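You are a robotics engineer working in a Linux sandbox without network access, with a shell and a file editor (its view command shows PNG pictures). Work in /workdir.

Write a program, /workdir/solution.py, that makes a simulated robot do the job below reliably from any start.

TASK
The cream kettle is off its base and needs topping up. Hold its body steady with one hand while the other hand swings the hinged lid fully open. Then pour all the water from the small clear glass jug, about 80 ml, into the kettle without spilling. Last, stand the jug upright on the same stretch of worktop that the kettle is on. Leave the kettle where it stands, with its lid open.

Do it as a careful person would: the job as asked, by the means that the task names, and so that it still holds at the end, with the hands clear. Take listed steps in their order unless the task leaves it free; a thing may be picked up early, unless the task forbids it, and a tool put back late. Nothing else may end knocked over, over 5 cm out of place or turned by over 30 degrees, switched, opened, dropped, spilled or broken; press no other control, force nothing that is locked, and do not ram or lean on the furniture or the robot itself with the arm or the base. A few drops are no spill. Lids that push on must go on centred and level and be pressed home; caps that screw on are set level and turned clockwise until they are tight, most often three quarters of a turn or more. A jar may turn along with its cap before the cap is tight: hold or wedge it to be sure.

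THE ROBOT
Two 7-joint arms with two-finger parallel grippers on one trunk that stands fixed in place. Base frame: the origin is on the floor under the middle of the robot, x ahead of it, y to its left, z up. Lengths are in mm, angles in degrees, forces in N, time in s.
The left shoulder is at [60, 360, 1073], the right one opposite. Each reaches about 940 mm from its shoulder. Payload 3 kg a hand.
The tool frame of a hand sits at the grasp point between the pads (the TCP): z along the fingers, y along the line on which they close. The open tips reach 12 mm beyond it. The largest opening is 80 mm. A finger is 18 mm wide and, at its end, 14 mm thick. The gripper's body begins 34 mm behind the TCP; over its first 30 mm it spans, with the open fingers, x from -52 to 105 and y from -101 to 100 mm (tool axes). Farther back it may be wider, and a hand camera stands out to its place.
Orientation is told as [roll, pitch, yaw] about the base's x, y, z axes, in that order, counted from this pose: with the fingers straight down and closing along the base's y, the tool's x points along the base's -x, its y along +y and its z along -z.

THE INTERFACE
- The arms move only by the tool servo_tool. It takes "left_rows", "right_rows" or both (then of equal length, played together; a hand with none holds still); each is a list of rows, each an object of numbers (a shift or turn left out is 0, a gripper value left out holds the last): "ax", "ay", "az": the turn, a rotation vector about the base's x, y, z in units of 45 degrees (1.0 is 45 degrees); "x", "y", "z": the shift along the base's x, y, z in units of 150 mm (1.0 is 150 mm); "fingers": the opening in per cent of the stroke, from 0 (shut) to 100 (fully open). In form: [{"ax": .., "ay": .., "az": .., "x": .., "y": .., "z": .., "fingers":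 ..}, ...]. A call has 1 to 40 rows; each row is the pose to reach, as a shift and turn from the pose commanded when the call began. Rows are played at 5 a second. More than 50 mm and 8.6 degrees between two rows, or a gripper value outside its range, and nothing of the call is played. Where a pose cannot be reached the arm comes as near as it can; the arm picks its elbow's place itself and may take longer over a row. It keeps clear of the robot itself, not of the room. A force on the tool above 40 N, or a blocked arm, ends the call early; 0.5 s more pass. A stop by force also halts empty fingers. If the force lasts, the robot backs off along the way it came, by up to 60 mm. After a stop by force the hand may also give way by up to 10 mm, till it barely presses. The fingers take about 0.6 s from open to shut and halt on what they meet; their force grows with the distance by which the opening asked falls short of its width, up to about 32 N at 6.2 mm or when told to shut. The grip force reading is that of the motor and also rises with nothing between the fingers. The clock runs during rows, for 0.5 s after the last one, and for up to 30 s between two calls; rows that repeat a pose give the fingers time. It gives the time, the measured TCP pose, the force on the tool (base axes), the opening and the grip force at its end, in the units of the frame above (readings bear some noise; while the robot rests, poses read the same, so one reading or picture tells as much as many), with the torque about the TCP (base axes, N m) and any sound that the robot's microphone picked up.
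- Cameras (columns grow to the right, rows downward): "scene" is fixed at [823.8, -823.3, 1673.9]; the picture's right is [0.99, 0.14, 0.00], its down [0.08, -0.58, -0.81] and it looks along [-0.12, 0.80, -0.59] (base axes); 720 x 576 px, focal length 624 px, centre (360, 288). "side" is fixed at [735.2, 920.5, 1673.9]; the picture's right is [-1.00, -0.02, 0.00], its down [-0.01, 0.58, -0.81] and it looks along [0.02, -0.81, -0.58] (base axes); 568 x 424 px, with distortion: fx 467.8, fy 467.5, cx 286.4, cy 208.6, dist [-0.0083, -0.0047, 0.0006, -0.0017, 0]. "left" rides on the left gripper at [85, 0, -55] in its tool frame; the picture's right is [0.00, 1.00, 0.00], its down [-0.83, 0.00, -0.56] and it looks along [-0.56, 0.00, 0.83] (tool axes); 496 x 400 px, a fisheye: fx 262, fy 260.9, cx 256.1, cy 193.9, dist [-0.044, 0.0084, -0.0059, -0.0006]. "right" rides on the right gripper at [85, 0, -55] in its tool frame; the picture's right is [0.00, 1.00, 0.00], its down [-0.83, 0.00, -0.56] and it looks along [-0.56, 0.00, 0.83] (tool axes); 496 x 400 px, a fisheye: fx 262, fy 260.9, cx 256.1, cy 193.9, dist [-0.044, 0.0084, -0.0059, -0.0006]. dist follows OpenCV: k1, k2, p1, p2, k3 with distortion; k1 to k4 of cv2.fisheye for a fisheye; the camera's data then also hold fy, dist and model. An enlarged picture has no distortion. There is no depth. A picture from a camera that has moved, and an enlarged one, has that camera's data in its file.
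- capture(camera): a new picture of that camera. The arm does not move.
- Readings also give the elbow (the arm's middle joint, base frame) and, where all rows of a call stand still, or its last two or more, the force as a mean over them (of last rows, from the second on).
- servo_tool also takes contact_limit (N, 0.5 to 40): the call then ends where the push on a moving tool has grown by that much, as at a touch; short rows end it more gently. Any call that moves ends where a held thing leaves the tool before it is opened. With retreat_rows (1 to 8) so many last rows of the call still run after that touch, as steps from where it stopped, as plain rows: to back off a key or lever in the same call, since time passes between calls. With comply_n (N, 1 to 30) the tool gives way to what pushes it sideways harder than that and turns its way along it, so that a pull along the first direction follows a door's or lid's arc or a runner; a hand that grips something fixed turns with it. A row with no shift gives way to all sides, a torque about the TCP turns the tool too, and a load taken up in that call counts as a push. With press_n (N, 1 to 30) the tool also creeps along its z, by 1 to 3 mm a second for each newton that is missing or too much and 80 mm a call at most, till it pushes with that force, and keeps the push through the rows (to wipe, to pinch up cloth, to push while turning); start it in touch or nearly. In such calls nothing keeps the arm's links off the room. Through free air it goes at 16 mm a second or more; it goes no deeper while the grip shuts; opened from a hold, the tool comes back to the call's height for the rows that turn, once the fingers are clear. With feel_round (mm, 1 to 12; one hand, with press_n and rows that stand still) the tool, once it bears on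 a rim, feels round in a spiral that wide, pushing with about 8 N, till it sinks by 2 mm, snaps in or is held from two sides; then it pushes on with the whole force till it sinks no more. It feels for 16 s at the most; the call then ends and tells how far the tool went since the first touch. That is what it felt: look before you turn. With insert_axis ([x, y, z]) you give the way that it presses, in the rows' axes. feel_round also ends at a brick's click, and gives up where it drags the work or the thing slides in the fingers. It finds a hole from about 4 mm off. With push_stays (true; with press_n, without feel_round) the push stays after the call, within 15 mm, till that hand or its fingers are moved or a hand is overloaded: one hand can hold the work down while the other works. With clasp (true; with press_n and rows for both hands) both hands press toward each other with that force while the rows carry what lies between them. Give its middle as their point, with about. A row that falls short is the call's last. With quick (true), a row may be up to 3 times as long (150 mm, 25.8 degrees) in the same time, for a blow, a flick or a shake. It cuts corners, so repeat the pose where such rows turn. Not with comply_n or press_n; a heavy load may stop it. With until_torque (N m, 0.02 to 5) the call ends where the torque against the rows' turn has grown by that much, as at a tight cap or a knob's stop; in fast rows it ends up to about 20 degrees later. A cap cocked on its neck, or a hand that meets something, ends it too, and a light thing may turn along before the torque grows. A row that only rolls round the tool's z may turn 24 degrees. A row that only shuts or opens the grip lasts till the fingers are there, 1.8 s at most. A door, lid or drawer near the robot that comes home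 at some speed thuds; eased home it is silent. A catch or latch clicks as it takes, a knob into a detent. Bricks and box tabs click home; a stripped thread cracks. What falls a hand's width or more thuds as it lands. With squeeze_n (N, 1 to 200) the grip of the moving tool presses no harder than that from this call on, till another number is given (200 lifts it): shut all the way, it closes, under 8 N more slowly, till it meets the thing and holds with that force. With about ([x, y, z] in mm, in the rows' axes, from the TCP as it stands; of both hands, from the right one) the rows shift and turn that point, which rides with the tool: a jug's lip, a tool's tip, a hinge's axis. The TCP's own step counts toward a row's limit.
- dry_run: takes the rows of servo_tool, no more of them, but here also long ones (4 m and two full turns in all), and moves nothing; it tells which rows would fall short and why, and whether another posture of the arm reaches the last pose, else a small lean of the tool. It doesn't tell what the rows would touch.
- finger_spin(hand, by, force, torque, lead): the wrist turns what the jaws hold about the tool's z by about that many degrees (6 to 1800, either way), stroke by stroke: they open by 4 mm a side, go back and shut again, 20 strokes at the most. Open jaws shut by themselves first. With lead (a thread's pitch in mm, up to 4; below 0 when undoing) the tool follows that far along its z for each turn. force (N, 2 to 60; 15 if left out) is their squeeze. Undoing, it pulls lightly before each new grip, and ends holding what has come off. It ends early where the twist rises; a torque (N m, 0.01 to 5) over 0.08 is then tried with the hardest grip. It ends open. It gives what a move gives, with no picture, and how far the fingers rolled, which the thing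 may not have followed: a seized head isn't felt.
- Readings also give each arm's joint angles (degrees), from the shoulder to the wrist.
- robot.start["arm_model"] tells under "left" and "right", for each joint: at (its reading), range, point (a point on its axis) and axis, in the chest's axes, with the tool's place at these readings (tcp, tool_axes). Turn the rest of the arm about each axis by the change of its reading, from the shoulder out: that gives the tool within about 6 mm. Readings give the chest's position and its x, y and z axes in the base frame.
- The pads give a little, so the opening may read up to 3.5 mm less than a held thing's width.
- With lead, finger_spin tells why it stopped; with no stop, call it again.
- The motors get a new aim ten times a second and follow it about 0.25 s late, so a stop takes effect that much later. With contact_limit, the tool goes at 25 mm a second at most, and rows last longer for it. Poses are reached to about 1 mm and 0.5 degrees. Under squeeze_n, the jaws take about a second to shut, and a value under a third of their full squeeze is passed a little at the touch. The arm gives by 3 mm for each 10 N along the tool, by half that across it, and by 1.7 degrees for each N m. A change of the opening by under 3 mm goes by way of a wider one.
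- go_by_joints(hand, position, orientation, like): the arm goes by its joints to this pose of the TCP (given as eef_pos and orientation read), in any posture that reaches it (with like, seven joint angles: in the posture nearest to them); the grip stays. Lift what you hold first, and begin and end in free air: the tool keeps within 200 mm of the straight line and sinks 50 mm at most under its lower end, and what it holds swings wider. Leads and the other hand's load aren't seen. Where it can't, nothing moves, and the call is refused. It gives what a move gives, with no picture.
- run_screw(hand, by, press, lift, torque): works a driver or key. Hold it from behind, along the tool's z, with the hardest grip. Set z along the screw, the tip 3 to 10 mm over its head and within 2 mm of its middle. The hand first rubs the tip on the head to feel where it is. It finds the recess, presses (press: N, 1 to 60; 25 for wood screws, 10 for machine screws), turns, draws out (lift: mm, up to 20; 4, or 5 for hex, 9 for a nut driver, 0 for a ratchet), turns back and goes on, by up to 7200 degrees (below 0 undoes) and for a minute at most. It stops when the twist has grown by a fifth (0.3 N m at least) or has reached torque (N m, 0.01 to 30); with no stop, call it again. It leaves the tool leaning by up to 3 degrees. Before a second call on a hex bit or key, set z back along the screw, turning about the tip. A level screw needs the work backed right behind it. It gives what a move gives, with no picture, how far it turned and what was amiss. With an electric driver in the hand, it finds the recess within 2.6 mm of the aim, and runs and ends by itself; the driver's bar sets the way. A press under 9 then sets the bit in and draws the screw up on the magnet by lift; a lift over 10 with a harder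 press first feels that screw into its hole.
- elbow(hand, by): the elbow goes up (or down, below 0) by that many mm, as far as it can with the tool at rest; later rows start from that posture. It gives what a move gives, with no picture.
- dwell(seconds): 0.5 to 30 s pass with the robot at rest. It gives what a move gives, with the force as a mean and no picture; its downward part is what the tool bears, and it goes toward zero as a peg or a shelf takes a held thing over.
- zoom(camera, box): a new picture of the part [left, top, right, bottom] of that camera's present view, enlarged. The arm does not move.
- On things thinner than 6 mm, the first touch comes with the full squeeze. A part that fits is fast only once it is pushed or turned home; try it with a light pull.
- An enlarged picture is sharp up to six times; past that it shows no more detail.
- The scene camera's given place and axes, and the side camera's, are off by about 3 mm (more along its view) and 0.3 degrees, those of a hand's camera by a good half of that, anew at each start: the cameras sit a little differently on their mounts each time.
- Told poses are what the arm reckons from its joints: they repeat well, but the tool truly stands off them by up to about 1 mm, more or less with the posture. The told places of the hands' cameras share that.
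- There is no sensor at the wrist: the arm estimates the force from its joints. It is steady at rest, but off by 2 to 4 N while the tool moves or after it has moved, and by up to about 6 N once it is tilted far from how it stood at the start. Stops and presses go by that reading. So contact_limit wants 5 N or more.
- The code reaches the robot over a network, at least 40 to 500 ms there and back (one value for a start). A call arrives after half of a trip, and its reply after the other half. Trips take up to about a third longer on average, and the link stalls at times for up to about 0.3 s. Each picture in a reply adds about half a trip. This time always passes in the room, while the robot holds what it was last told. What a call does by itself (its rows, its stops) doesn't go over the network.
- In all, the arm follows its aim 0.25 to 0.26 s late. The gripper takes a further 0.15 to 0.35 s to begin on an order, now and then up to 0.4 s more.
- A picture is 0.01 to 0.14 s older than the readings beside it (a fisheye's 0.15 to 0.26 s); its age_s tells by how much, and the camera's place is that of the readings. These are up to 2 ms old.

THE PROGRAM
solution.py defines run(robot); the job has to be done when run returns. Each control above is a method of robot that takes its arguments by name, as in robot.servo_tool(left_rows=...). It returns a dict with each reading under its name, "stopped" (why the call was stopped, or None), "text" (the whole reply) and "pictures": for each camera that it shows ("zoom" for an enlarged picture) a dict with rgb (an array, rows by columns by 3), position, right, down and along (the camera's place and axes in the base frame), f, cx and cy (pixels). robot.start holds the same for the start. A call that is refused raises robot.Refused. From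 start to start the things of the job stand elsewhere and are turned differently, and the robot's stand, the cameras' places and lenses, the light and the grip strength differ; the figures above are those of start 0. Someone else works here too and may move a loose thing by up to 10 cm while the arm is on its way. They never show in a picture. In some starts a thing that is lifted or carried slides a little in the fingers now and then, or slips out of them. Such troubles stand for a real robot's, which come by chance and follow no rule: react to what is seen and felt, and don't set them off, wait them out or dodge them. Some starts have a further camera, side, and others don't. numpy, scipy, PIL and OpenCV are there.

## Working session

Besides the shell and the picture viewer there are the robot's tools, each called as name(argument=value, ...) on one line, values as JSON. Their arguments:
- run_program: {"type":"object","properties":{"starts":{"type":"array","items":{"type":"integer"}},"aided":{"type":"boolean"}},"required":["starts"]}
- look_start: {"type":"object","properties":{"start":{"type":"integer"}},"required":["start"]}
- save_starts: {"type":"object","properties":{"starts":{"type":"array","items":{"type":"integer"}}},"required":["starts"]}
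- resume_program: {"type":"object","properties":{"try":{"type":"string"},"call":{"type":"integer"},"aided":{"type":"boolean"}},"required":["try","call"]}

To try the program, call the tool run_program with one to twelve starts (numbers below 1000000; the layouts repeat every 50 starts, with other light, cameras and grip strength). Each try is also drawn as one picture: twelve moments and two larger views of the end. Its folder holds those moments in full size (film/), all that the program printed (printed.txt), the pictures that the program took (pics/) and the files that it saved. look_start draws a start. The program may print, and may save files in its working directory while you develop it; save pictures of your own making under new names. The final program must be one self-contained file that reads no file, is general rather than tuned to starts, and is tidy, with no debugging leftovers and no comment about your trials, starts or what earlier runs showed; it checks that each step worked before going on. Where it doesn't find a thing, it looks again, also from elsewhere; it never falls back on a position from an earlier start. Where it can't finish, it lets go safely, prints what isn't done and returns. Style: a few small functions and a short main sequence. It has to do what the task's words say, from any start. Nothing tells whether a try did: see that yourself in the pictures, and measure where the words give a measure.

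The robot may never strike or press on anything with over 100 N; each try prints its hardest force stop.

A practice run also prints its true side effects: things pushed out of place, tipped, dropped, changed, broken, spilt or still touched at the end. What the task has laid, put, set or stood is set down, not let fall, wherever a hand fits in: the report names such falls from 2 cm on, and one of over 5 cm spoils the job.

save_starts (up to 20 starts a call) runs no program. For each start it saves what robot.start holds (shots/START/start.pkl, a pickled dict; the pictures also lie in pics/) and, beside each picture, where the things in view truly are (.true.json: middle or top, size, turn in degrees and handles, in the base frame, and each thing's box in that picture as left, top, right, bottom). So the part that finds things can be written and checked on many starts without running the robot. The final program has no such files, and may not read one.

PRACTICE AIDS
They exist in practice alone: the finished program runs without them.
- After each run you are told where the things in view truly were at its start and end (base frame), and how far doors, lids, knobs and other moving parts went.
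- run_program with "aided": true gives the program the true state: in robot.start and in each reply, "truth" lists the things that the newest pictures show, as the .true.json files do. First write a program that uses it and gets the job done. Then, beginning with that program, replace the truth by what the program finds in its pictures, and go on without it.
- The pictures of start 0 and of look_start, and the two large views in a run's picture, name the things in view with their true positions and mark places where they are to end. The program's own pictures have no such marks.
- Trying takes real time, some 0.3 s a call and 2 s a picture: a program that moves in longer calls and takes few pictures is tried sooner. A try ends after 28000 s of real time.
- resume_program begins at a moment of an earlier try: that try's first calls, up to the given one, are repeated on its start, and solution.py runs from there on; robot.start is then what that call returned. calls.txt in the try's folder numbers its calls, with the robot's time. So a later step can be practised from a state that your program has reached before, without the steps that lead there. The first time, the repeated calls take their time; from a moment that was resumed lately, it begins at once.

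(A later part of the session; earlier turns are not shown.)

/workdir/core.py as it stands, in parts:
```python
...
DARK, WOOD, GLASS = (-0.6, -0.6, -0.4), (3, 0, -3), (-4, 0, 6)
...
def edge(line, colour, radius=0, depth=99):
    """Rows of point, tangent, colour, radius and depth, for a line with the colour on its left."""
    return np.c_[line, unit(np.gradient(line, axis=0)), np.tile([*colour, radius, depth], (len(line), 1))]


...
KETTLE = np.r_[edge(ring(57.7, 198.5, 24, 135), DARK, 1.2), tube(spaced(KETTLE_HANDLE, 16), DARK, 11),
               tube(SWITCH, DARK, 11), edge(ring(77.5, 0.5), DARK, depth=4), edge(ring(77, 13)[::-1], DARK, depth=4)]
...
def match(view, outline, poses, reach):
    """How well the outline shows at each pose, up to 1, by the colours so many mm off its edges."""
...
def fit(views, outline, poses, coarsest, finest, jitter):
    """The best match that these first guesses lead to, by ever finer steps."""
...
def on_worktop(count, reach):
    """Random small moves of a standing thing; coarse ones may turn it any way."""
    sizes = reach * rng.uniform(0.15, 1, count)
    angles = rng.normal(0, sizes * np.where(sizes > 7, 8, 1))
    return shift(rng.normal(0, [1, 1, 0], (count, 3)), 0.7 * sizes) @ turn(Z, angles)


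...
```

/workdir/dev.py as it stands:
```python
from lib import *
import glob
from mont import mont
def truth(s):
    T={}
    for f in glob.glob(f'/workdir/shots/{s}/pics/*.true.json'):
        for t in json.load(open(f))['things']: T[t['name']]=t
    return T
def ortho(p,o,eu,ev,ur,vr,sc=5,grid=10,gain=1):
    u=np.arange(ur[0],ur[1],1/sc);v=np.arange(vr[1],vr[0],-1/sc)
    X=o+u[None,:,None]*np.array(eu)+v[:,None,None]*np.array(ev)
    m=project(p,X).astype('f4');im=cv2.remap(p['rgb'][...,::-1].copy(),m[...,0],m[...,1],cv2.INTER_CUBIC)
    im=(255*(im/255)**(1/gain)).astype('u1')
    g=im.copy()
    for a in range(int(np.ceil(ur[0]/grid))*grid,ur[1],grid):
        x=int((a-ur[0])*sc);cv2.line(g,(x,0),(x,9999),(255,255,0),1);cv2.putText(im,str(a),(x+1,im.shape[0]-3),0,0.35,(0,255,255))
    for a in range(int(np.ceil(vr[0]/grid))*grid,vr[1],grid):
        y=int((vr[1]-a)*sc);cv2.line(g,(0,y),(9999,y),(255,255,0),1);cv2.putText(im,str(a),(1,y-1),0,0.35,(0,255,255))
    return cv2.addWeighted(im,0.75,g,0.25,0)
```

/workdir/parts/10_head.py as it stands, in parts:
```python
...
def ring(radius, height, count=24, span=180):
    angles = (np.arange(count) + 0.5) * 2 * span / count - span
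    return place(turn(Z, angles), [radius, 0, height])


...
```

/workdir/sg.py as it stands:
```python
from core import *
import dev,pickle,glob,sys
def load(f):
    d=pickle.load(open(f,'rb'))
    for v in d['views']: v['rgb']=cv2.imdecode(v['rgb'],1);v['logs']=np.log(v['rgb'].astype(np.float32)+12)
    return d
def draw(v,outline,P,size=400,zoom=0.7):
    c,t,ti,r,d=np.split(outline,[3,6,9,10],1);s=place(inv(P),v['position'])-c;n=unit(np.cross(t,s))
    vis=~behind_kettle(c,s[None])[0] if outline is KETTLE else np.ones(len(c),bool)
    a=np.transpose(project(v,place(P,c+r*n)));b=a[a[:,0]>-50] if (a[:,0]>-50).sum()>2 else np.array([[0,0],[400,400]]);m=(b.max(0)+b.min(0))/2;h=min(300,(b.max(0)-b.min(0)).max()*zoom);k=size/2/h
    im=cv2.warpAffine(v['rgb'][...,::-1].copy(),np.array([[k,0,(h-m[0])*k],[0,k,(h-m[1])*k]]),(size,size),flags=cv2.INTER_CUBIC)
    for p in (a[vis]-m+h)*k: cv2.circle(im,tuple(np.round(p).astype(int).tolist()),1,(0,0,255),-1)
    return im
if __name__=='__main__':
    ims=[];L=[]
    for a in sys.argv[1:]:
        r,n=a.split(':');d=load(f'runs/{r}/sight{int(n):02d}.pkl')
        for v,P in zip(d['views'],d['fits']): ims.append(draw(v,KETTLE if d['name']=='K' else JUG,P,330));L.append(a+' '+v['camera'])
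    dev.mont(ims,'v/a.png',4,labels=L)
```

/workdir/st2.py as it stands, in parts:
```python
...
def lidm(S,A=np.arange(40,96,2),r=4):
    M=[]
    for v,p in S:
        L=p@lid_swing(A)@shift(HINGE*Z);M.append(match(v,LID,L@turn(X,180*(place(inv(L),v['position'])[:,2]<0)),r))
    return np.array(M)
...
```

run_program(starts=[53,54,55,56,57,58,59,60,61,62,63,69], aided=true)

```text
start 53: the program ran to its end; ended at 165 s after 71 calls; force stops 0; side effects: jug tipped; jug is still touched; picture: runs/023_start53/film.png
truly, at the start (base frame, mm): kettle middle [622.0, -73.0, 1008.0], turned 84.0 degrees; kettle lid middle [619.0, -101.0, 1109.0], turned to -0.0 degrees (shut 0.0, open 82.0); glass jug middle [656.0, 210.0, 960.0], turned -91.0 degrees; right sink unit worktop top [838.0, 27.0, 910.0], turned -90.0 degrees
truly, at the end (base frame, mm): kettle middle [622.0, -73.0, 1008.0], turned 84.0 degrees; kettle lid middle [624.0, -51.0, 1166.0], turned to 81.8 degrees (shut 0.0, open 82.0); glass jug middle [577.0, -138.0, 1259.0], turned -92.0 degrees; right sink unit worktop top [838.0, 27.0, 910.0], turned -90.0 degrees; kettle switch middle [721.0, -59.0, 932.0], turned to 0.0 degrees (shut 0.0, open 14.0)
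truly, parts that move: kettle lid turns from 0 (shut) to 82 (open) degrees: -0 at the start, -0 to 82 on the way, 81.8 at the end; kettle switch turns from 0 (shut) to 14 (open) degrees: -0 at the start, -0 to -0 on the way, 0 at the end; sink unit cupboard drawer slides from 0 (shut) to 475 (open) mm: 0 at the start, 0 to 0 on the way, 0 at the end
Setback: the controller broke the call off; the robot may have moved.
Setback: there is no free way for the arm.
Setback: there is no free way for the arm.
Setback: there is no free way for the arm.
Setback: there is no free way for the arm.
Not done: pouring the water, standing the jug down.

start 54: the program ran to its end; ended at 157 s after 71 calls; force stops 0; side effects: jug tipped; jug is still touched; picture: runs/023_start54/film.png
truly, at the start (base frame, mm): kettle middle [627.0, 20.0, 1008.0], turned -134.0 degrees; kettle lid middle [647.0, 40.0, 1109.0], turned to -0.0 degrees (shut 0.0, open 82.0); glass jug middle [517.0, 401.0, 960.0], turned 91.0 degrees; right sink unit worktop top [788.0, 78.0, 910.0], turned -90.0 degrees
truly, at the end (base frame, mm): kettle middle [627.0, 20.0, 1008.0], turned -134.0 degrees; kettle lid middle [613.0, 4.0, 1166.0], turned to 81.8 degrees (shut 0.0, open 82.0); glass jug middle [706.0, 7.0, 1265.0], turned 12.0 degrees; right sink unit worktop top [788.0, 78.0, 910.0], turned -90.0 degrees; kettle switch middle [541.0, 70.0, 932.0], turned to 0.0 degrees (shut 0.0, open 14.0); kettle base middle [898.0, -32.0, 921.0], turned -90.0 degrees; lid middle [958.0, 252.0, 1017.0], turned -90.0 degrees
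truly, parts that move: kettle lid turns from 0 (shut) to 82 (open) degrees: -0 at the start, -0 to 81.8 on the way, 81.8 at the end; kettle switch turns from 0 (shut) to 14 (open) degrees: -0 at the start, -0 to -0 on the way, 0 at the end; sink unit cupboard drawer slides from 0 (shut) to 475 (open) mm: 0 at the start, 0 to 0 on the way, 0 at the end
Setback: the controller broke the call off; the robot may have moved.
Setback: there is no free way for the arm.
Setback: there is no free way for the arm.
Setback: there is no free way for the arm.
Setback: there is no free way for the arm.
Not done: pouring the water, standing the jug down.

start 55: the program ran to its end; ended at 74 s after 34 calls; force stops 0; side effects: jug tipped; spilled 56 ml or g; jug is still touched; something was spilt; picture: runs/023_start55/film.png
truly, at the start (base frame, mm): kettle middle [593.0, -164.0, 1008.0], turned -47.0 degrees; kettle lid middle [575.0, -143.0, 1109.0], turned to -0.0 degrees (shut 0.0, open 82.0); glass jug middle [705.0, 55.0, 960.0], turned -34.0 degrees; right sink unit worktop top [788.0, -22.0, 910.0], turned -90.0 degrees
truly, at the end (base frame, mm): kettle middle [593.0, -164.0, 1008.0], turned -47.0 degrees; kettle lid middle [575.0, -143.0, 1109.0], turned to -0.0 degrees (shut 0.0, open 82.0); glass jug middle [601.0, -69.0, 1243.0], turned -10.0 degrees; right sink unit worktop top [788.0, -22.0, 910.0], turned -90.0 degrees; kettle switch middle [539.0, -247.0, 932.0], turned to 0.0 degrees (shut 0.0, open 14.0)
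truly, parts that move: kettle lid turns from 0 (shut) to 82 (open) degrees: -0 at the start, -0 to -0 on the way, -0 at the end; kettle switch turns from 0 (shut) to 14 (open) degrees: -0 at the start, -0 to -0 on the way, 0 at the end; sink unit cupboard drawer slides from 0 (shut) to 475 (open) mm: 0 at the start, 0 to 0 on the way, 0 at the end
Setback: the controller broke the call off; the robot may have moved.
Setback: there is no free way for the arm.
Setback: there is no free way for the arm.
Setback: there is no free way for the arm.
Setback: there is no free way for the arm.
Setback: there is no free way for the arm.
Not done: pouring the water, standing the jug down.

start 56: the program ran to its end; ended at 153 s after 70 calls; force stops 0; side effects: jug tipped; jug is still touched; picture: runs/023_start56/film.png
truly, at the start (base frame, mm): kettle middle [555.0, -113.0, 1008.0], turned 89.0 degrees; kettle lid middle [554.0, -141.0, 1109.0], turned to -0.0 degrees (shut 0.0, open 82.0); glass jug middle [633.0, 162.0, 960.0], turned -24.0 degrees; right sink unit worktop top [788.0, 78.0, 910.0], turned -90.0 degrees
truly, at the end (base frame, mm): kettle middle [555.0, -112.0, 1008.0], turned 90.0 degrees; kettle lid middle [555.0, -91.0, 1166.0], turned to 81.8 degrees (shut 0.0, open 82.0); glass jug middle [488.0, -163.0, 1251.0], turned 161.0 degrees; right sink unit worktop top [788.0, 78.0, 910.0], turned -90.0 degrees; kettle switch middle [652.0, -89.0, 932.0], turned to 0.0 degrees (shut 0.0, open 14.0)
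truly, parts that move: kettle lid turns from 0 (shut) to 82 (open) degrees: -0 at the start, -0 to 82 on the way, 81.8 at the end; kettle switch turns from 0 (shut) to 14 (open) degrees: -0 at the start, -0 to -0 on the way, 0 at the end; sink unit cupboard drawer slides from 0 (shut) to 475 (open) mm: 0 at the start, 0 to 0 on the way, 0 at the end
Setback: the controller broke the call off; the robot may have moved.
Setback: there is no free way for the arm.
Setback: there is no free way for the arm.
Setback: there is no free way for the arm.
Setback: there is no free way for the arm.
Not done: pouring the water, standing the jug down.

start 57: the program ran to its end; ended at 108 s after 52 calls; force stops 0; side effects: none; picture: runs/023_start57/film.png
truly, at the start (base frame, mm): kettle middle [688.0, -158.0, 1008.0], turned 106.0 degrees; kettle lid middle [695.0, -185.0, 1109.0], turned to -0.0 degrees (shut 0.0, open 82.0); glass jug middle [622.0, 287.0, 960.0], turned -121.0 degrees; right sink unit worktop top [788.0, 78.0, 910.0], turned -90.0 degrees
truly, at the end (base frame, mm): kettle middle [688.0, -157.0, 1008.0], turned 106.0 degrees; kettle lid middle [682.0, -136.0, 1166.0], turned to 81.8 degrees (shut 0.0, open 82.0); glass jug middle [622.0, 287.0, 960.0], turned -121.0 degrees; right sink unit worktop top [788.0, 78.0, 910.0], turned -90.0 degrees
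truly, parts that move: kettle lid turns from 0 (shut) to 82 (open) degrees: -0 at the start, -0 to 82 on the way, 81.8 at the end; kettle switch turns from 0 (shut) to 14 (open) degrees: -0 at the start, -0 to -0 on the way, 0 at the end; sink unit cupboard drawer slides from 0 (shut) to 475 (open) mm: 0 at the start, 0 to 0 on the way, 0 at the end
Setback: the kettle isn't seen.
Setback: the kettle isn't seen.
Setback: the kettle isn't seen.
Not done: pouring the water, standing the jug down.

start 58: the program ran to its end; ended at 154 s after 67 calls; force stops 0; side effects: jug tipped; jug is still touched; picture: runs/023_start58/film.png
truly, at the start (base frame, mm): kettle middle [599.0, -196.0, 1008.0], turned -44.0 degrees; kettle lid middle [580.0, -176.0, 1109.0], turned to -0.0 degrees (shut 0.0, open 82.0); glass jug middle [537.0, 62.0, 960.0], turned 110.0 degrees; right sink unit worktop top [788.0, -22.0, 910.0], turned -90.0 degrees; kettle switch middle [549.0, -282.0, 932.0], turned to -0.0 degrees (shut 0.0, open 14.0)
truly, at the end (base frame, mm): kettle middle [599.0, -197.0, 1008.0], turned -44.0 degrees; kettle lid middle [615.0, -211.0, 1166.0], turned to 81.8 degrees (shut 0.0, open 82.0); glass jug middle [586.0, -116.0, 1245.0], turned 153.0 degrees; right sink unit worktop top [788.0, -22.0, 910.0], turned -90.0 degrees; kettle switch middle [549.0, -282.0, 932.0], turned to 0.0 degrees (shut 0.0, open 14.0); kettle base middle [898.0, -132.0, 921.0], turned -90.0 degrees
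truly, parts that move: kettle lid turns from 0 (shut) to 82 (open) degrees: -0 at the start, -0 to 82 on the way, 81.8 at the end; kettle switch turns from 0 (shut) to 14 (open) degrees: -0 at the start, -0 to -0 on the way, 0 at the end; sink unit cupboard drawer slides from 0 (shut) to 475 (open) mm: 0 at the start, 0 to 0 on the way, 0 at the end
Setback: the controller broke the call off; the robot may have moved.
Setback: there is no free way for the arm.
Setback: there is no free way for the arm.
Setback: there is no free way for the arm.
Setback: there is no free way for the arm.
Not done: pouring the water, standing the jug down.

start 59: the program ran to its end; ended at 192 s after 70 calls; force stops 0; side effects: jug tipped; jug is still touched; picture: runs/023_start59/film.png
truly, at the start (base frame, mm): kettle middle [612.0, -122.0, 1008.0], turned 31.0 degrees; kettle lid middle [588.0, -136.0, 1109.0], turned to -0.0 degrees (shut 0.0, open 82.0); glass jug middle [559.0, 423.0, 960.0], turned -97.0 degrees; right sink unit worktop top [788.0, 78.0, 910.0], turned -90.0 degrees
truly, at the end (base frame, mm): kettle middle [614.0, -122.0, 1008.0], turned 30.0 degrees; kettle lid middle [632.0, -110.0, 1166.0], turned to 81.8 degrees (shut 0.0, open 82.0); glass jug middle [522.0, -134.0, 1219.0], turned -111.0 degrees; right sink unit worktop top [788.0, 78.0, 910.0], turned -90.0 degrees; kettle switch middle [683.0, -193.0, 932.0], turned to 0.0 degrees (shut 0.0, open 14.0)
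truly, parts that move: kettle lid turns from 0 (shut) to 82 (open) degrees: -0 at the start, -0 to 82 on the way, 81.8 at the end; kettle switch turns from 0 (shut) to 14 (open) degrees: -0 at the start, -0 to -0 on the way, 0 at the end; sink unit cupboard drawer slides from 0 (shut) to 475 (open) mm: 0 at the start, 0 to 0 on the way, 0 at the end
Setback: the controller broke the call off; the robot may have moved.
Setback: there is no free way for the arm.
Setback: there is no free way for the arm.
Setback: there is no free way for the arm.
Setback: there is no free way for the arm.
Not done: pouring the water, standing the jug down.

start 60: the program ran to its end; ended at 171 s after 72 calls; force stops 0; side effects: jug tipped; jug is still touched; picture: runs/023_start60/film.png
truly, at the start (base frame, mm): kettle middle [666.0, -238.0, 1008.0], turned -9.0 degrees; kettle lid middle [638.0, -233.0, 1109.0], turned to -0.0 degrees (shut 0.0, open 82.0); glass jug middle [744.0, 30.0, 960.0], turned 28.0 degrees; right sink unit worktop top [838.0, 27.0, 910.0], turned -90.0 degrees
truly, at the end (base frame, mm): kettle middle [666.0, -239.0, 1008.0], turned -10.0 degrees; kettle lid middle [687.0, -242.0, 1166.0], turned to 81.9 degrees (shut 0.0, open 82.0); glass jug middle [598.0, -294.0, 1242.0], turned -49.0 degrees; right sink unit worktop top [838.0, 27.0, 910.0], turned -90.0 degrees; kettle switch middle [673.0, -338.0, 932.0], turned to 0.0 degrees (shut 0.0, open 14.0)
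truly, parts that move: kettle lid turns from 0 (shut) to 82 (open) degrees: -0 at the start, -0 to 82 on the way, 81.9 at the end; kettle switch turns from 0 (shut) to 14 (open) degrees: -0 at the start, -0 to -0 on the way, 0 at the end; sink unit cupboard drawer slides from 0 (shut) to 475 (open) mm: 0 at the start, 0 to 0 on the way, 0 at the end
Setback: the controller broke the call off; the robot may have moved.
Setback: there is no free way for the arm.
Setback: there is no free way for the arm.
Setback: there is no free way for the arm.
Setback: there is no free way for the arm.
Not done: pouring the water, standing the jug down.

start 61: the program ran to its end; ended at 169 s after 69 calls; force stops 0; side effects: jug tipped; jug is still touched; picture: runs/023_start61/film.png
truly, at the start (base frame, mm): kettle middle [613.0, -100.0, 1008.0], turned -53.0 degrees; kettle lid middle [597.0, -77.0, 1109.0], turned to -0.0 degrees (shut 0.0, open 82.0); glass jug middle [723.0, 117.0, 960.0], turned -175.0 degrees; right sink unit worktop top [788.0, 27.0, 910.0], turned -90.0 degrees; kettle switch middle [551.0, -178.0, 932.0], turned to -0.0 degrees (shut 0.0, open 14.0)
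truly, at the end (base frame, mm): kettle middle [614.0, -99.0, 1008.0], turned -52.0 degrees; kettle lid middle [627.0, -116.0, 1166.0], turned to 81.8 degrees (shut 0.0, open 82.0); glass jug middle [538.0, -82.0, 1247.0], turned 91.0 degrees; right sink unit worktop top [788.0, 27.0, 910.0], turned -90.0 degrees; kettle switch middle [552.0, -177.0, 932.0], turned to 0.0 degrees (shut 0.0, open 14.0)
truly, parts that move: kettle lid turns from 0 (shut) to 82 (open) degrees: -0 at the start, -0 to 81.9 on the way, 81.8 at the end; kettle switch turns from 0 (shut) to 14 (open) degrees: -0 at the start, -0 to -0 on the way, 0 at the end; sink unit cupboard drawer slides from 0 (shut) to 475 (open) mm: 0 at the start, 0 to 0 on the way, 0 at the end
Setback: the controller broke the call off; the robot may have moved.
Setback: there is no free way for the arm.
Setback: there is no free way for the arm.
Setback: there is no free way for the arm.
Setback: there is no free way for the arm.
Not done: pouring the water, standing the jug down.

start 62: the program ran to its end; ended at 163 s after 69 calls; force stops 0; side effects: jug tipped; jug is still touched; picture: runs/023_start62/film.png
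truly, at the start (base frame, mm): kettle middle [620.0, -91.0, 1008.0], turned 124.0 degrees; kettle lid middle [636.0, -114.0, 1109.0], turned to -0.0 degrees (shut 0.0, open 82.0); glass jug middle [735.0, 121.0, 960.0], turned -26.0 degrees; right sink unit worktop top [788.0, 27.0, 910.0], turned -90.0 degrees
truly, at the end (base frame, mm): kettle middle [622.0, -90.0, 1008.0], turned 125.0 degrees; kettle lid middle [609.0, -73.0, 1166.0], turned to 81.8 degrees (shut 0.0, open 82.0); glass jug middle [599.0, -167.0, 1270.0], turned -63.0 degrees; right sink unit worktop top [788.0, 27.0, 910.0], turned -90.0 degrees; kettle switch middle [687.0, -15.0, 932.0], turned to 0.0 degrees (shut 0.0, open 14.0)
truly, parts that move: kettle lid turns from 0 (shut) to 82 (open) degrees: -0 at the start, -0 to 81.9 on the way, 81.8 at the end; kettle switch turns from 0 (shut) to 14 (open) degrees: -0 at the start, -0 to -0 on the way, 0 at the end; sink unit cupboard drawer slides from 0 (shut) to 475 (open) mm: 0 at the start, 0 to 0 on the way, 0 at the end; tap spout turns from 0 (shut) to 60 (open) degrees: 0 at the start, 0 to 0 on the way, 0 at the end
Setback: the controller broke the call off; the robot may have moved.
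Setback: there is no free way for the arm.
Setback: there is no free way for the arm.
Setback: there is no free way for the arm.
Setback: there is no free way for the arm.
Not done: pouring the water, standing the jug down.

start 63: the program ran to its end; ended at 176 s after 72 calls; force stops 0; side effects: jug tipped; jug is still touched; picture: runs/023_start63/film.png
truly, at the start (base frame, mm): kettle middle [657.0, -80.0, 1008.0], turned -157.0 degrees; kettle lid middle [683.0, -70.0, 1109.0], turned to -0.0 degrees (shut 0.0, open 82.0); glass jug middle [773.0, 181.0, 960.0], turned -13.0 degrees; right sink unit worktop top [788.0, 27.0, 910.0], turned -90.0 degrees
truly, at the end (base frame, mm): kettle middle [657.0, -80.0, 1008.0], turned -157.0 degrees; kettle lid middle [637.0, -88.0, 1166.0], turned to 81.8 degrees (shut 0.0, open 82.0); glass jug middle [729.0, -20.0, 1266.0], turned -27.0 degrees; right sink unit worktop top [788.0, 27.0, 910.0], turned -90.0 degrees; kettle switch middle [597.0, 0.0, 932.0], turned to 0.0 degrees (shut 0.0, open 14.0); lid middle [958.0, 90.0, 1017.0], turned -90.0 degrees; kettle base middle [898.0, -82.0, 921.0], turned -90.0 degrees; tea tin middle [958.0, 90.0, 966.0], turned -90.0 degrees
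truly, parts that move: kettle lid turns from 0 (shut) to 82 (open) degrees: -0 at the start, -0 to 82 on the way, 81.8 at the end; kettle switch turns from 0 (shut) to 14 (open) degrees: -0 at the start, -0 to -0 on the way, 0 at the end; sink unit cupboard drawer slides from 0 (shut) to 475 (open) mm: 0 at the start, 0 to 0 on the way, 0 at the end
Setback: the controller broke the call off; the robot may have moved.
Setback: there is no free way for the arm.
Setback: there is no free way for the arm.
Setback: there is no free way for the arm.
Setback: there is no free way for the arm.
Not done: pouring the water, standing the jug down.

start 69: the program ran to its end; ended at 134 s after 66 calls; force stops 0; side effects: jug tipped; jug is still touched; picture: runs/023_start69/film.png
truly, at the start (base frame, mm): kettle middle [544.0, 270.0, 1008.0], turned -101.0 degrees; kettle lid middle [549.0, 297.0, 1109.0], turned to -0.0 degrees (shut 0.0, open 82.0); glass jug middle [522.0, 630.0, 960.0], turned -47.0 degrees; right sink unit worktop top [573.0, 541.0, 910.0], turned -45.0 degrees
truly, at the end (base frame, mm): kettle middle [542.0, 269.0, 1008.0], turned -101.0 degrees; kettle lid middle [539.0, 248.0, 1166.0], turned to 81.8 degrees (shut 0.0, open 82.0); glass jug middle [598.0, 342.0, 1253.0], turned -36.0 degrees; right sink unit worktop top [573.0, 541.0, 910.0], turned -45.0 degrees; kettle switch middle [443.0, 265.0, 932.0], turned to 0.0 degrees (shut 0.0, open 14.0); kettle base middle [728.0, 541.0, 921.0], turned -45.0 degrees
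truly, parts that move: kettle lid turns from 0 (shut) to 82 (open) degrees: -0 at the start, -0 to 81.9 on the way, 81.8 at the end; kettle switch turns from 0 (shut) to 14 (open) degrees: -0 at the start, -0 to -0 on the way, 0 at the end; sink unit cupboard drawer slides from 0 (shut) to 475 (open) mm: 0 at the start, 0 to 0 on the way, 0 at the end
Setback: the controller broke the call off; the robot may have moved.
Setback: there is no free way for the arm.
Setback: there is no free way for the arm.
Setback: there is no free way for the arm.
Setback: there is no free way for the arm.
Not done: pouring the water, standing the jug down.
```

```bash
cd /workdir; for s in 53 58 61; do tail -4 runs/023_start$s/trace.txt | cut -c1-220; tail -3 runs/023_start$s/log.txt;  ls -l --time-style=full-iso runs/023_start$s/{log,trace}.txt | cut -c24-; tail -2 runs/023_start$s/calls.txt; done; for s in 55 57; do echo == $s; cat runs/023_start$s/log.txt; done; grep -h -E "held|plan jug" runs/023_*/log.txt | cut -c1-100
```

```text
68 151.5 servo r n19 [571.6, -126.7, 1238.0] F [0.3, -0.5, -0.5] gap 62.8 q [21, 8, -12, 90, 42, 101, -18]  
69 156.5 servo r n18 [580.9, -127.6, 1232.6] F [-0.9, 0.6, -1.0] gap 62.8 q [16, 20, -12, 76, 52, 119, -6]  
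70 zoom scene
REFUSED servo_tool right the controller broke the call off; the robot may have moved {}
66 502s #11 moved? K False err -11.7 -2.0 0.4
67 510s held up off [1.0, 0.0, -2.0] tilt 1 0 gap 62.8
70 775s held mid off [-1.0, -0.0, -1.0] tilt 82 83 gap 62.8
t  864 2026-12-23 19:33:29.751134166 +0000 runs/023_start53/log.txt
t 4664 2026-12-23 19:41:30.959112556 +0000 runs/023_start53/trace.txt
69 156.5 s servo_tool
70 156.7 s zoom
64 143.8 servo l n19 [592.2, -124.8, 1234.0] F [-2.2, -0.6, -1.5] gap 63.1 q [49, 19, 0, 78, -32, 67, -41]  
65 148.1 servo l n18 [586.6, -133.6, 1227.6] F [-0.8, 0.2, -3.3] gap 63.1 q [56, 23, -2, 75, -50, 76, -39]  
66 zoom scene
REFUSED servo_tool left the controller broke the call off; the robot may have moved {}
62 447s #11 moved? K False err 2.3 1.3 -1.2
63 458s held up off [-0.0, -1.0, -1.0] tilt 0 0 gap 63.1
66 664s held mid off [1.0, 0.0, -0.0] tilt 83 82 gap 63.1
t  859 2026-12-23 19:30:54.751141127 +0000 runs/023_start58/log.txt
t 4233 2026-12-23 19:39:27.143118116 +0000 runs/023_start58/trace.txt
65 148.1 s servo_tool
66 148.3 s zoom
66 157.5 servo l n19 [542.0, -86.1, 1228.1] F [-1.0, 2.1, -1.4] gap 63.0 q [21, 8, 13, 94, 41, 68, 18]  
67 161.9 servo l n18 [551.4, -82.3, 1219.2] F [0.9, 0.0, -1.2] gap 63.0 q [16, 15, 13, 90, 55, 80, 19]  
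68 zoom scene
REFUSED servo_tool left the controller broke the call off; the robot may have moved {}
64 501s #11 moved? K False err 1.6 -0.7 -0.6
65 510s held up off [-0.0, 1.0, -1.0] tilt 0 0 gap 63.0
68 733s held mid off [-2.0, -0.0, -0.0] tilt 83 83 gap 63.0
t  856 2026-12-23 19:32:42.199136302 +0000 runs/023_start61/log.txt
t 4453 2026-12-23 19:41:00.243113935 +0000 runs/023_start61/trace.txt
67 161.9 s servo_tool
68 162.3 s zoom
== 55
6 75s #1 K err 0.6 -0.0 -0.1 [0.33, 0.33, 0.1, 0.3]  lid True/-0.0
6 88s #2 J err 2.8 0.2 0.1 [0.47, 0.04, 0.11, 0.19]  water True
10 133s #3 J err 0.7 0.8 -0.8 [0.74]  water True
11 140s plan jug right 1.4+4.9 a11 az-12 cam+ h100 to-64 dq29 aside -43
19 173s #4 moved? J False err 0.7 0.8 -0.8
23 197s held taken off [-1.0, -0.0, -0.0] tilt 0 0 gap 62.0
29 226s #6 moved? K False err 0.6 -0.0 -0.1
30 232s held up off [0.0, -0.0, -1.0] tilt 0 0 gap 62.0
33 386s held mid off [-1.0, 1.0, 0.0] tilt 84 83 gap 61.8
== 57
6 81s #1 K err -2.2 0.9 -0.3 [0.36, 0.2, 0.06, 0.21]  lid False/-0.0
6 91s #2 J err 0.7 -1.2 -0.5 [0.38, 0.06, 0.3, 0.17]  water True
10 136s #3 J err -0.4 -0.4 -0.2 [0.59, 0.68, 0.75, 0.65]  water True
13 147s #4 K err 0.8 -0.9 -0.3 [0.27]  lid False/-0.0
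14 160s plan lid left handle [2.13, 2.82]
20 191s #5 moved? K False err 0.8 -0.9 -0.3
40 317s #6 K err 1.4 2.7 -0.2 [0.12, 0.15, 0.19, 0.2] UNSURE lid True/81.8
40 317s TROUBLE the kettle isn't seen
46 346s #7 K err -0.5 1.8 -0.4 [0.1, 0.18, 0.18, 0.19] UNSURE lid True/81.8
46 346s TROUBLE the kettle isn't seen
52 377s #8 K err -0.1 1.5 -0.1 [0.12, 0.13, 0.2, 0.2] UNSURE lid True/81.8
52 377s TROUBLE the kettle isn't seen
45 358s plan jug right 2.5+6.2 a44 az149 cam- h95 to-88 dq58 aside -51
57 425s held taken off [1.0, 0.0, -0.0] tilt 0 0 gap 63.0
67 510s held up off [1.0, 0.0, -2.0] tilt 1 0 gap 62.8
70 775s held mid off [-1.0, -0.0, -1.0] tilt 82 83 gap 62.8
45 356s plan jug right 1.5+8.4 a16 az-7 cam+ h123 to-92 dq63 aside 34
57 420s held taken off [-1.0, 1.0, -1.0] tilt 0 0 gap 62.5
67 514s held up off [0.0, 1.0, -2.0] tilt 1 0 gap 62.5
70 709s held mid off [-0.0, 0.0, -1.0] tilt 82 83 gap 62.5
11 140s plan jug right 1.4+4.9 a11 az-12 cam+ h100 to-64 dq29 aside -43
23 197s held taken off [-1.0, -0.0, -0.0] tilt 0 0 gap 62.0
30 232s held up off [0.0, -0.0, -1.0] tilt 0 0 gap 62.0
33 386s held mid off [-1.0, 1.0, 0.0] tilt 84 83 gap 61.8
44 337s plan jug right 1.4+8.0 a31 az32 cam+ h105 to-87 dq90 aside -43
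56 392s held taken off [0.0, 0.0, -0.0] tilt 0 0 gap 62.6
66 452s held up off [-1.0, -1.0, -1.0] tilt 4 0 gap 62.3
69 687s held mid off [-2.0, -2.0, 1.0] tilt 85 82 gap 62.3
47 364s plan jug left 1.8+5.6 a46 az140 cam- h90 to-77 dq54 aside -38
56 411s held taken off [-0.0, -1.0, -0.0] tilt 0 0 gap 63.2
63 458s held up off [-0.0, -1.0, -1.0] tilt 0 0 gap 63.1
66 664s held mid off [1.0, 0.0, -0.0] tilt 83 82 gap 63.1
46 373s plan jug right 5.7+3.8 a34 az156 cam- h61 to-54 dq102 aside -56
56 436s held taken off [-0.0, 0.0, 0.0] tilt 0 0 gap 63.2
66 517s held up off [0.0, 0.0, -0.0] tilt 0 0 gap 63.2
69 807s held mid off [-1.0, 1.0, 0.0] tilt 83 83 gap 63.2
46 348s plan jug right 1.2+5.4 a42 az18 cam- h94 to69 dq54 aside 32
58 407s held taken off [1.0, 1.0, -1.0] tilt 0 0 gap 63.5
68 517s held up off [1.0, 0.0, -1.0] tilt 0 0 gap 63.5
71 804s held mid off [1.0, -1.0, -1.0] tilt 83 83 gap 63.5
45 372s plan jug left 1.9+5.4 a49 az169 cam- h83 to80 dq29 aside 48
55 432s held taken off [-1.0, 0.0, 0.0] tilt 0 0 gap 63.6
65 510s held up off [-0.0, 1.0, -1.0] tilt 0 0 gap 63.0
68 733s held mid off [-2.0, -0.0, -0.0] tilt 83 83 gap 63.0
44 364s plan jug left 1.7+9.9 a23 az17 cam+ h121 to-87 dq67 aside 46
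55 420s held taken off [0.0, -0.0, 0.0] tilt 0 0 gap 62.9
65 494s held up off [0.0, 0.0, -0.0] tilt 0 0 gap 62.9
68 703s held mid off [-1.0, -1.0, 0.0] tilt 83 83 gap 62.9
50 388s plan jug left 2.0+7.1 a6 az-28 cam+ h116 to34 dq47 aside -41
61 447s held taken off [1.0, 0.0, 0.0] tilt 0 0 gap 62.4
68 493s held up off [1.0, -1.0, 1.0] tilt 0 0 gap 62.2
71 703s held mid off [1.0, 0.0, -0.0] tilt 83 82 gap 62.2
45 317s plan jug left 2.9+6.2 a9 az40 cam+ h108 to-49 dq33 aside -79
55 362s held taken off [1.0, 0.0, 0.0] tilt 0 0 gap 62.5
62 411s held up off [-0.0, 2.0, -1.0] tilt 1 0 gap 62.5
65 599s held mid off [0.0, 1.0, 0.0] tilt 83 82 gap 62.5
```

```bash
cd /workdir && grep -h " K " runs/023_*/log.txt | grep -v moved | cut -c1-90 | awk '{$1="";$2="";print}' ; python sg.py 023_start55:1 023_start57:6 023_start53:6
```

```text
  #1 K err -0.2 -3.5 0.2 [0.33, 0.1, 0.08, 0.35] lid False/-0.0
  #4 K err 0.4 -0.9 0.2 [0.25] lid False/-0.0
  #6 K err -11.7 -2.0 0.4 [0.07, 0.06, 0.16, 0.34] lid True/81.9
  #1 K err 0.2 0.0 -0.2 [0.5, 0.26, 0.29, 0.27] lid False/-0.0
  #4 K err -1.4 1.1 -0.2 [0.24] lid False/-0.0
  #6 K err -0.1 -0.6 -0.1 [0.32, 0.28, 0.27, 0.22] lid True/81.8
  #1 K err 0.6 -0.0 -0.1 [0.33, 0.33, 0.1, 0.3] lid True/-0.0
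  #1 K err -2.0 0.5 0.4 [0.3, 0.19, 0.34, 0.35] lid False/-0.0
  #4 K err -0.2 -0.3 0.7 [0.28] lid False/-0.0
  #6 K err -4.2 -2.3 0.1 [0.1, 0.1, 0.3, 0.35] lid True/81.9
  #1 K err -2.2 0.9 -0.3 [0.36, 0.2, 0.06, 0.21] lid False/-0.0
  #4 K err 0.8 -0.9 -0.3 [0.27] lid False/-0.0
  #6 K err 1.4 2.7 -0.2 [0.12, 0.15, 0.19, 0.2] UNSURE lid True/81.8
  #7 K err -0.5 1.8 -0.4 [0.1, 0.18, 0.18, 0.19] UNSURE lid True/81.8
  #8 K err -0.1 1.5 -0.1 [0.12, 0.13, 0.2, 0.2] UNSURE lid True/81.8
  #1 K err 2.0 0.7 -0.6 [0.38, 0.38, 0.17, 0.06] lid False/-0.0
  #4 K err -0.7 0.1 -0.3 [0.21] lid False/-0.0
  #6 K err 2.3 1.3 -1.2 [0.34, 0.26, 0.13, 0.07] lid True/81.9
  #1 K err -1.8 -0.5 0.1 [0.53, 0.23, 0.2, 0.33] lid False/-0.0
  #4 K err 0.4 -0.4 -0.6 [0.25] lid False/-0.0
  #6 K err -0.4 0.9 -0.1 [0.33, 0.1, 0.24, 0.29] lid True/81.8
  #1 K err -3.5 -1.5 -0.2 [0.5, 0.23, 0.14, 0.48] lid False/-0.0
  #4 K err -1.4 -0.5 0.2 [0.27] lid False/-0.0
  #6 K err -3.2 -2.5 0.5 [0.43, 0.13, 0.17, 0.3] lid True/82.0
  #1 K err 1.0 -2.1 0.8 [0.35, 0.32, 0.16, 0.33] lid False/-0.0
  #4 K err -1.0 1.1 0.9 [0.22] lid False/-0.0
  #6 K err 1.6 -0.7 -0.6 [0.37, 0.28, 0.16, 0.19] lid True/81.7
  #1 K err -2.4 -0.2 0.7 [0.06, 0.34, 0.26, 0.39] lid False/-0.0
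  #4 K err -1.5 -3.0 0.9 [0.26] lid False/-0.0
  #6 K err -1.4 1.2 0.2 [0.05, 0.3, 0.3, 0.38] lid True/81.9
  #1 K err 0.3 2.2 -0.6 [0.44, 0.24, 0.24, 0.44] lid False/-0.0
  #4 K err -3.2 -0.1 -0.6 [0.22] lid False/-0.0
  #6 K err 0.6 2.0 -0.5 [0.42, 0.18, 0.28, 0.29] lid True/81.9
  #1 K err -1.7 -2.5 -0.1 [0.38, 0.26, 0.23, 0.4] lid False/-0.0
  #4 K err -1.9 -1.0 -0.2 [0.23] lid False/-0.0
  #6 K err -1.7 -2.9 -0.2 [0.31, 0.26, 0.16, 0.32] lid True/81.9
```

View /workdir/v/a.png

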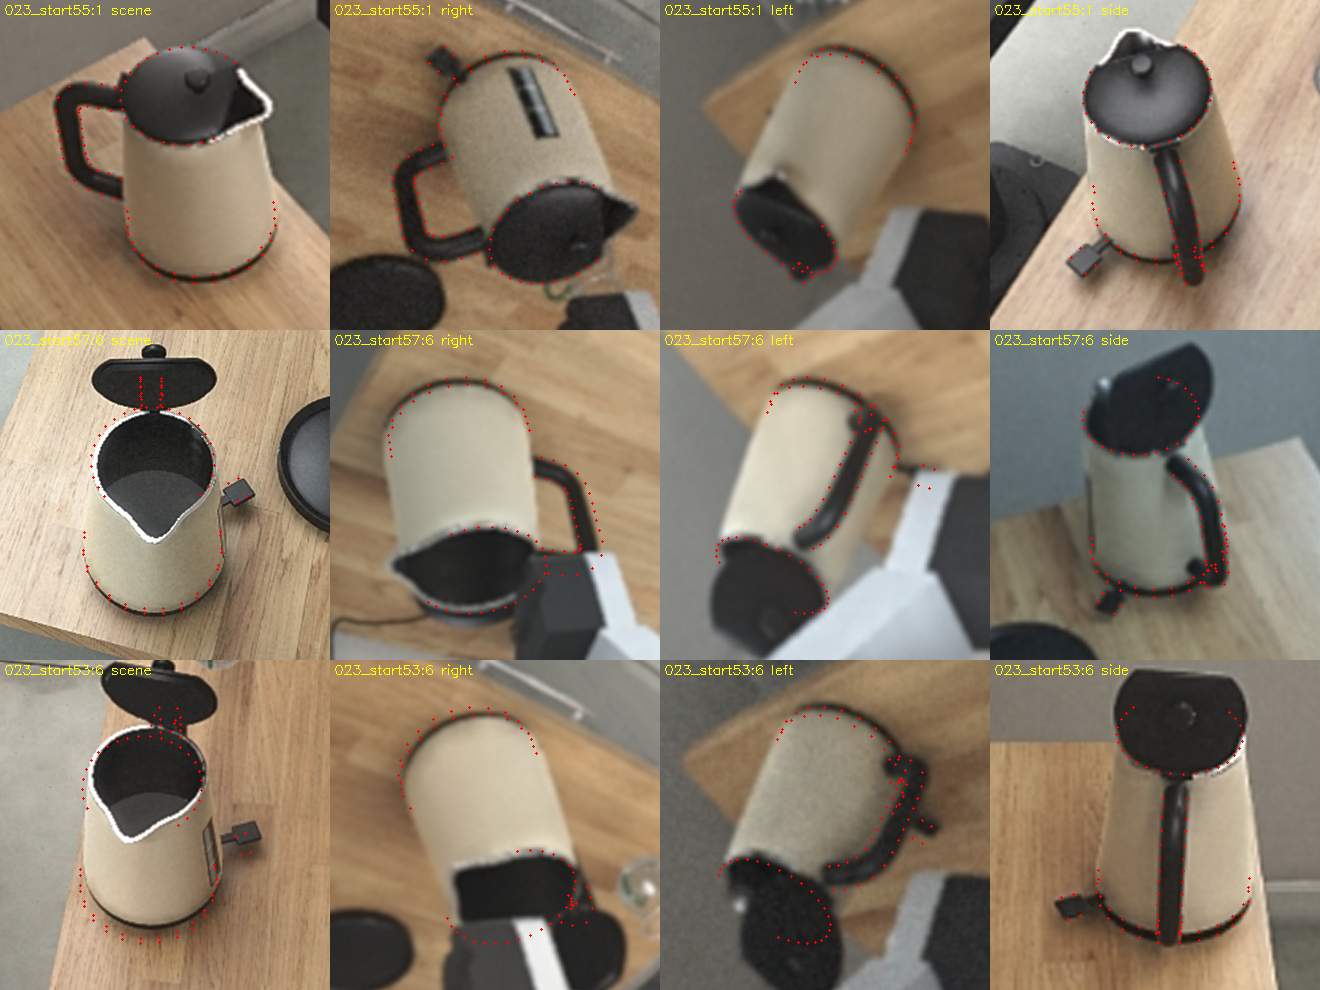

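```bash
cd /workdir && cat > st3.py <<'E'
from sg import *
from st2 import lidm
np.set_printoptions(suppress=True,precision=2,linewidth=170,floatmode='fixed',sign=' ')
for f in sorted(glob.glob('runs/023*/sight*.pkl')):
    d=load(f)
    if d['name']!='K' or len(d['views'])==1: continue
    S=list(zip(d['views'],d['fits']));M=lidm(S,81+np.arange(-6,9,2)).max(1)
    x=''
    if d['lid']>40:
        R=np.arange(53,58.1,1);v,p=S[0]
        x=np.array([match(v,o,fit([v],o,d['truth']@on_worktop(300,7),5,1.2,on_worktop)[None],1.5)[0] for r in R for o in [np.r_[edge(ring(r,196,24,135),DARK),KETTLE[24:]]]])
    print(f[14:-4],d['lid']>40,M,round(M.mean(),2),x)
E
python st3.py
```

```text
53/sight01 False [-0.13  0.08 -0.12  0.01] -0.04 
53/sight06 True [ 0.39  0.12  0.32  0.64] 0.37 [ 0.22  0.24  0.24  0.20  0.14  0.12]
54/sight01 False [-0.01 -0.14 -0.16  0.10] -0.05 
54/sight06 True [ 0.49  0.32  0.42  0.64] 0.47 [ 0.42  0.43  0.42  0.39  0.34  0.28]
55/sight01 False [-0.05 -0.11 -0.05  0.49] 0.07 
56/sight01 False [-0.01 -0.02  0.04 -0.07] -0.02 
56/sight06 True [ 0.24  0.55  0.41  0.52] 0.43 [ 0.14  0.22  0.20  0.21  0.19  0.14]
57/sight01 False [-0.02  0.03 -0.07 -0.05] -0.03 
57/sight06 True [ 0.76  0.20  0.13  0.30] 0.35 [ 0.10  0.19  0.23  0.23  0.17  0.15]
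57/sight07 True [ 0.80  0.36  0.34  0.30] 0.45 [ 0.09  0.19  0.23  0.22  0.17  0.14]
57/sight08 True [ 0.79  0.39  0.19  0.31] 0.42 [ 0.09  0.19  0.23  0.23  0.17  0.14]
58/sight01 False [-0.13 -0.04 -0.06 -0.06] -0.07 
58/sight06 True [ 0.59  0.13  0.53 -0.08] 0.29 [ 0.38  0.40  0.42  0.41  0.40  0.39]
59/sight01 False [-0.02 -0.10 -0.11 -0.06] -0.07 
59/sight06 True [ 0.60  0.17  0.29  0.44] 0.37 [ 0.35  0.44  0.46  0.45  0.39  0.28]
60/sight01 False [-0.06  0.21 -0.09 -0.01] 0.01 
60/sight06 True [ 0.42  0.45  0.52  0.64] 0.5 [ 0.49  0.51  0.50  0.48  0.44  0.37]
61/sight01 False [-0.15  0.03 -0.15  0.03] -0.06 
61/sight06 True [ 0.53  0.14  0.66  0.51] 0.46 [ 0.43  0.42  0.38  0.39  0.40  0.36]
62/sight01 False [-0.01  0.07 -0.13 -0.11] -0.04 
62/sight06 True [ 0.41  0.37  0.49  0.26] 0.38 [ 0.06  0.05  0.05  0.04  0.04  0.04]
63/sight01 False [-0.14  0.21 -0.04 -0.04] -0.0 
63/sight06 True [ 0.60  0.13  0.18  0.46] 0.34 [ 0.45  0.48  0.50  0.50  0.49  0.44]
69/sight01 False [ 0.16 -0.07 -0.08 -0.05] -0.01 
69/sight06 True [ 0.12  0.33  0.56  0.32] 0.33 [ 0.37  0.40  0.40  0.39  0.36  0.29]
```

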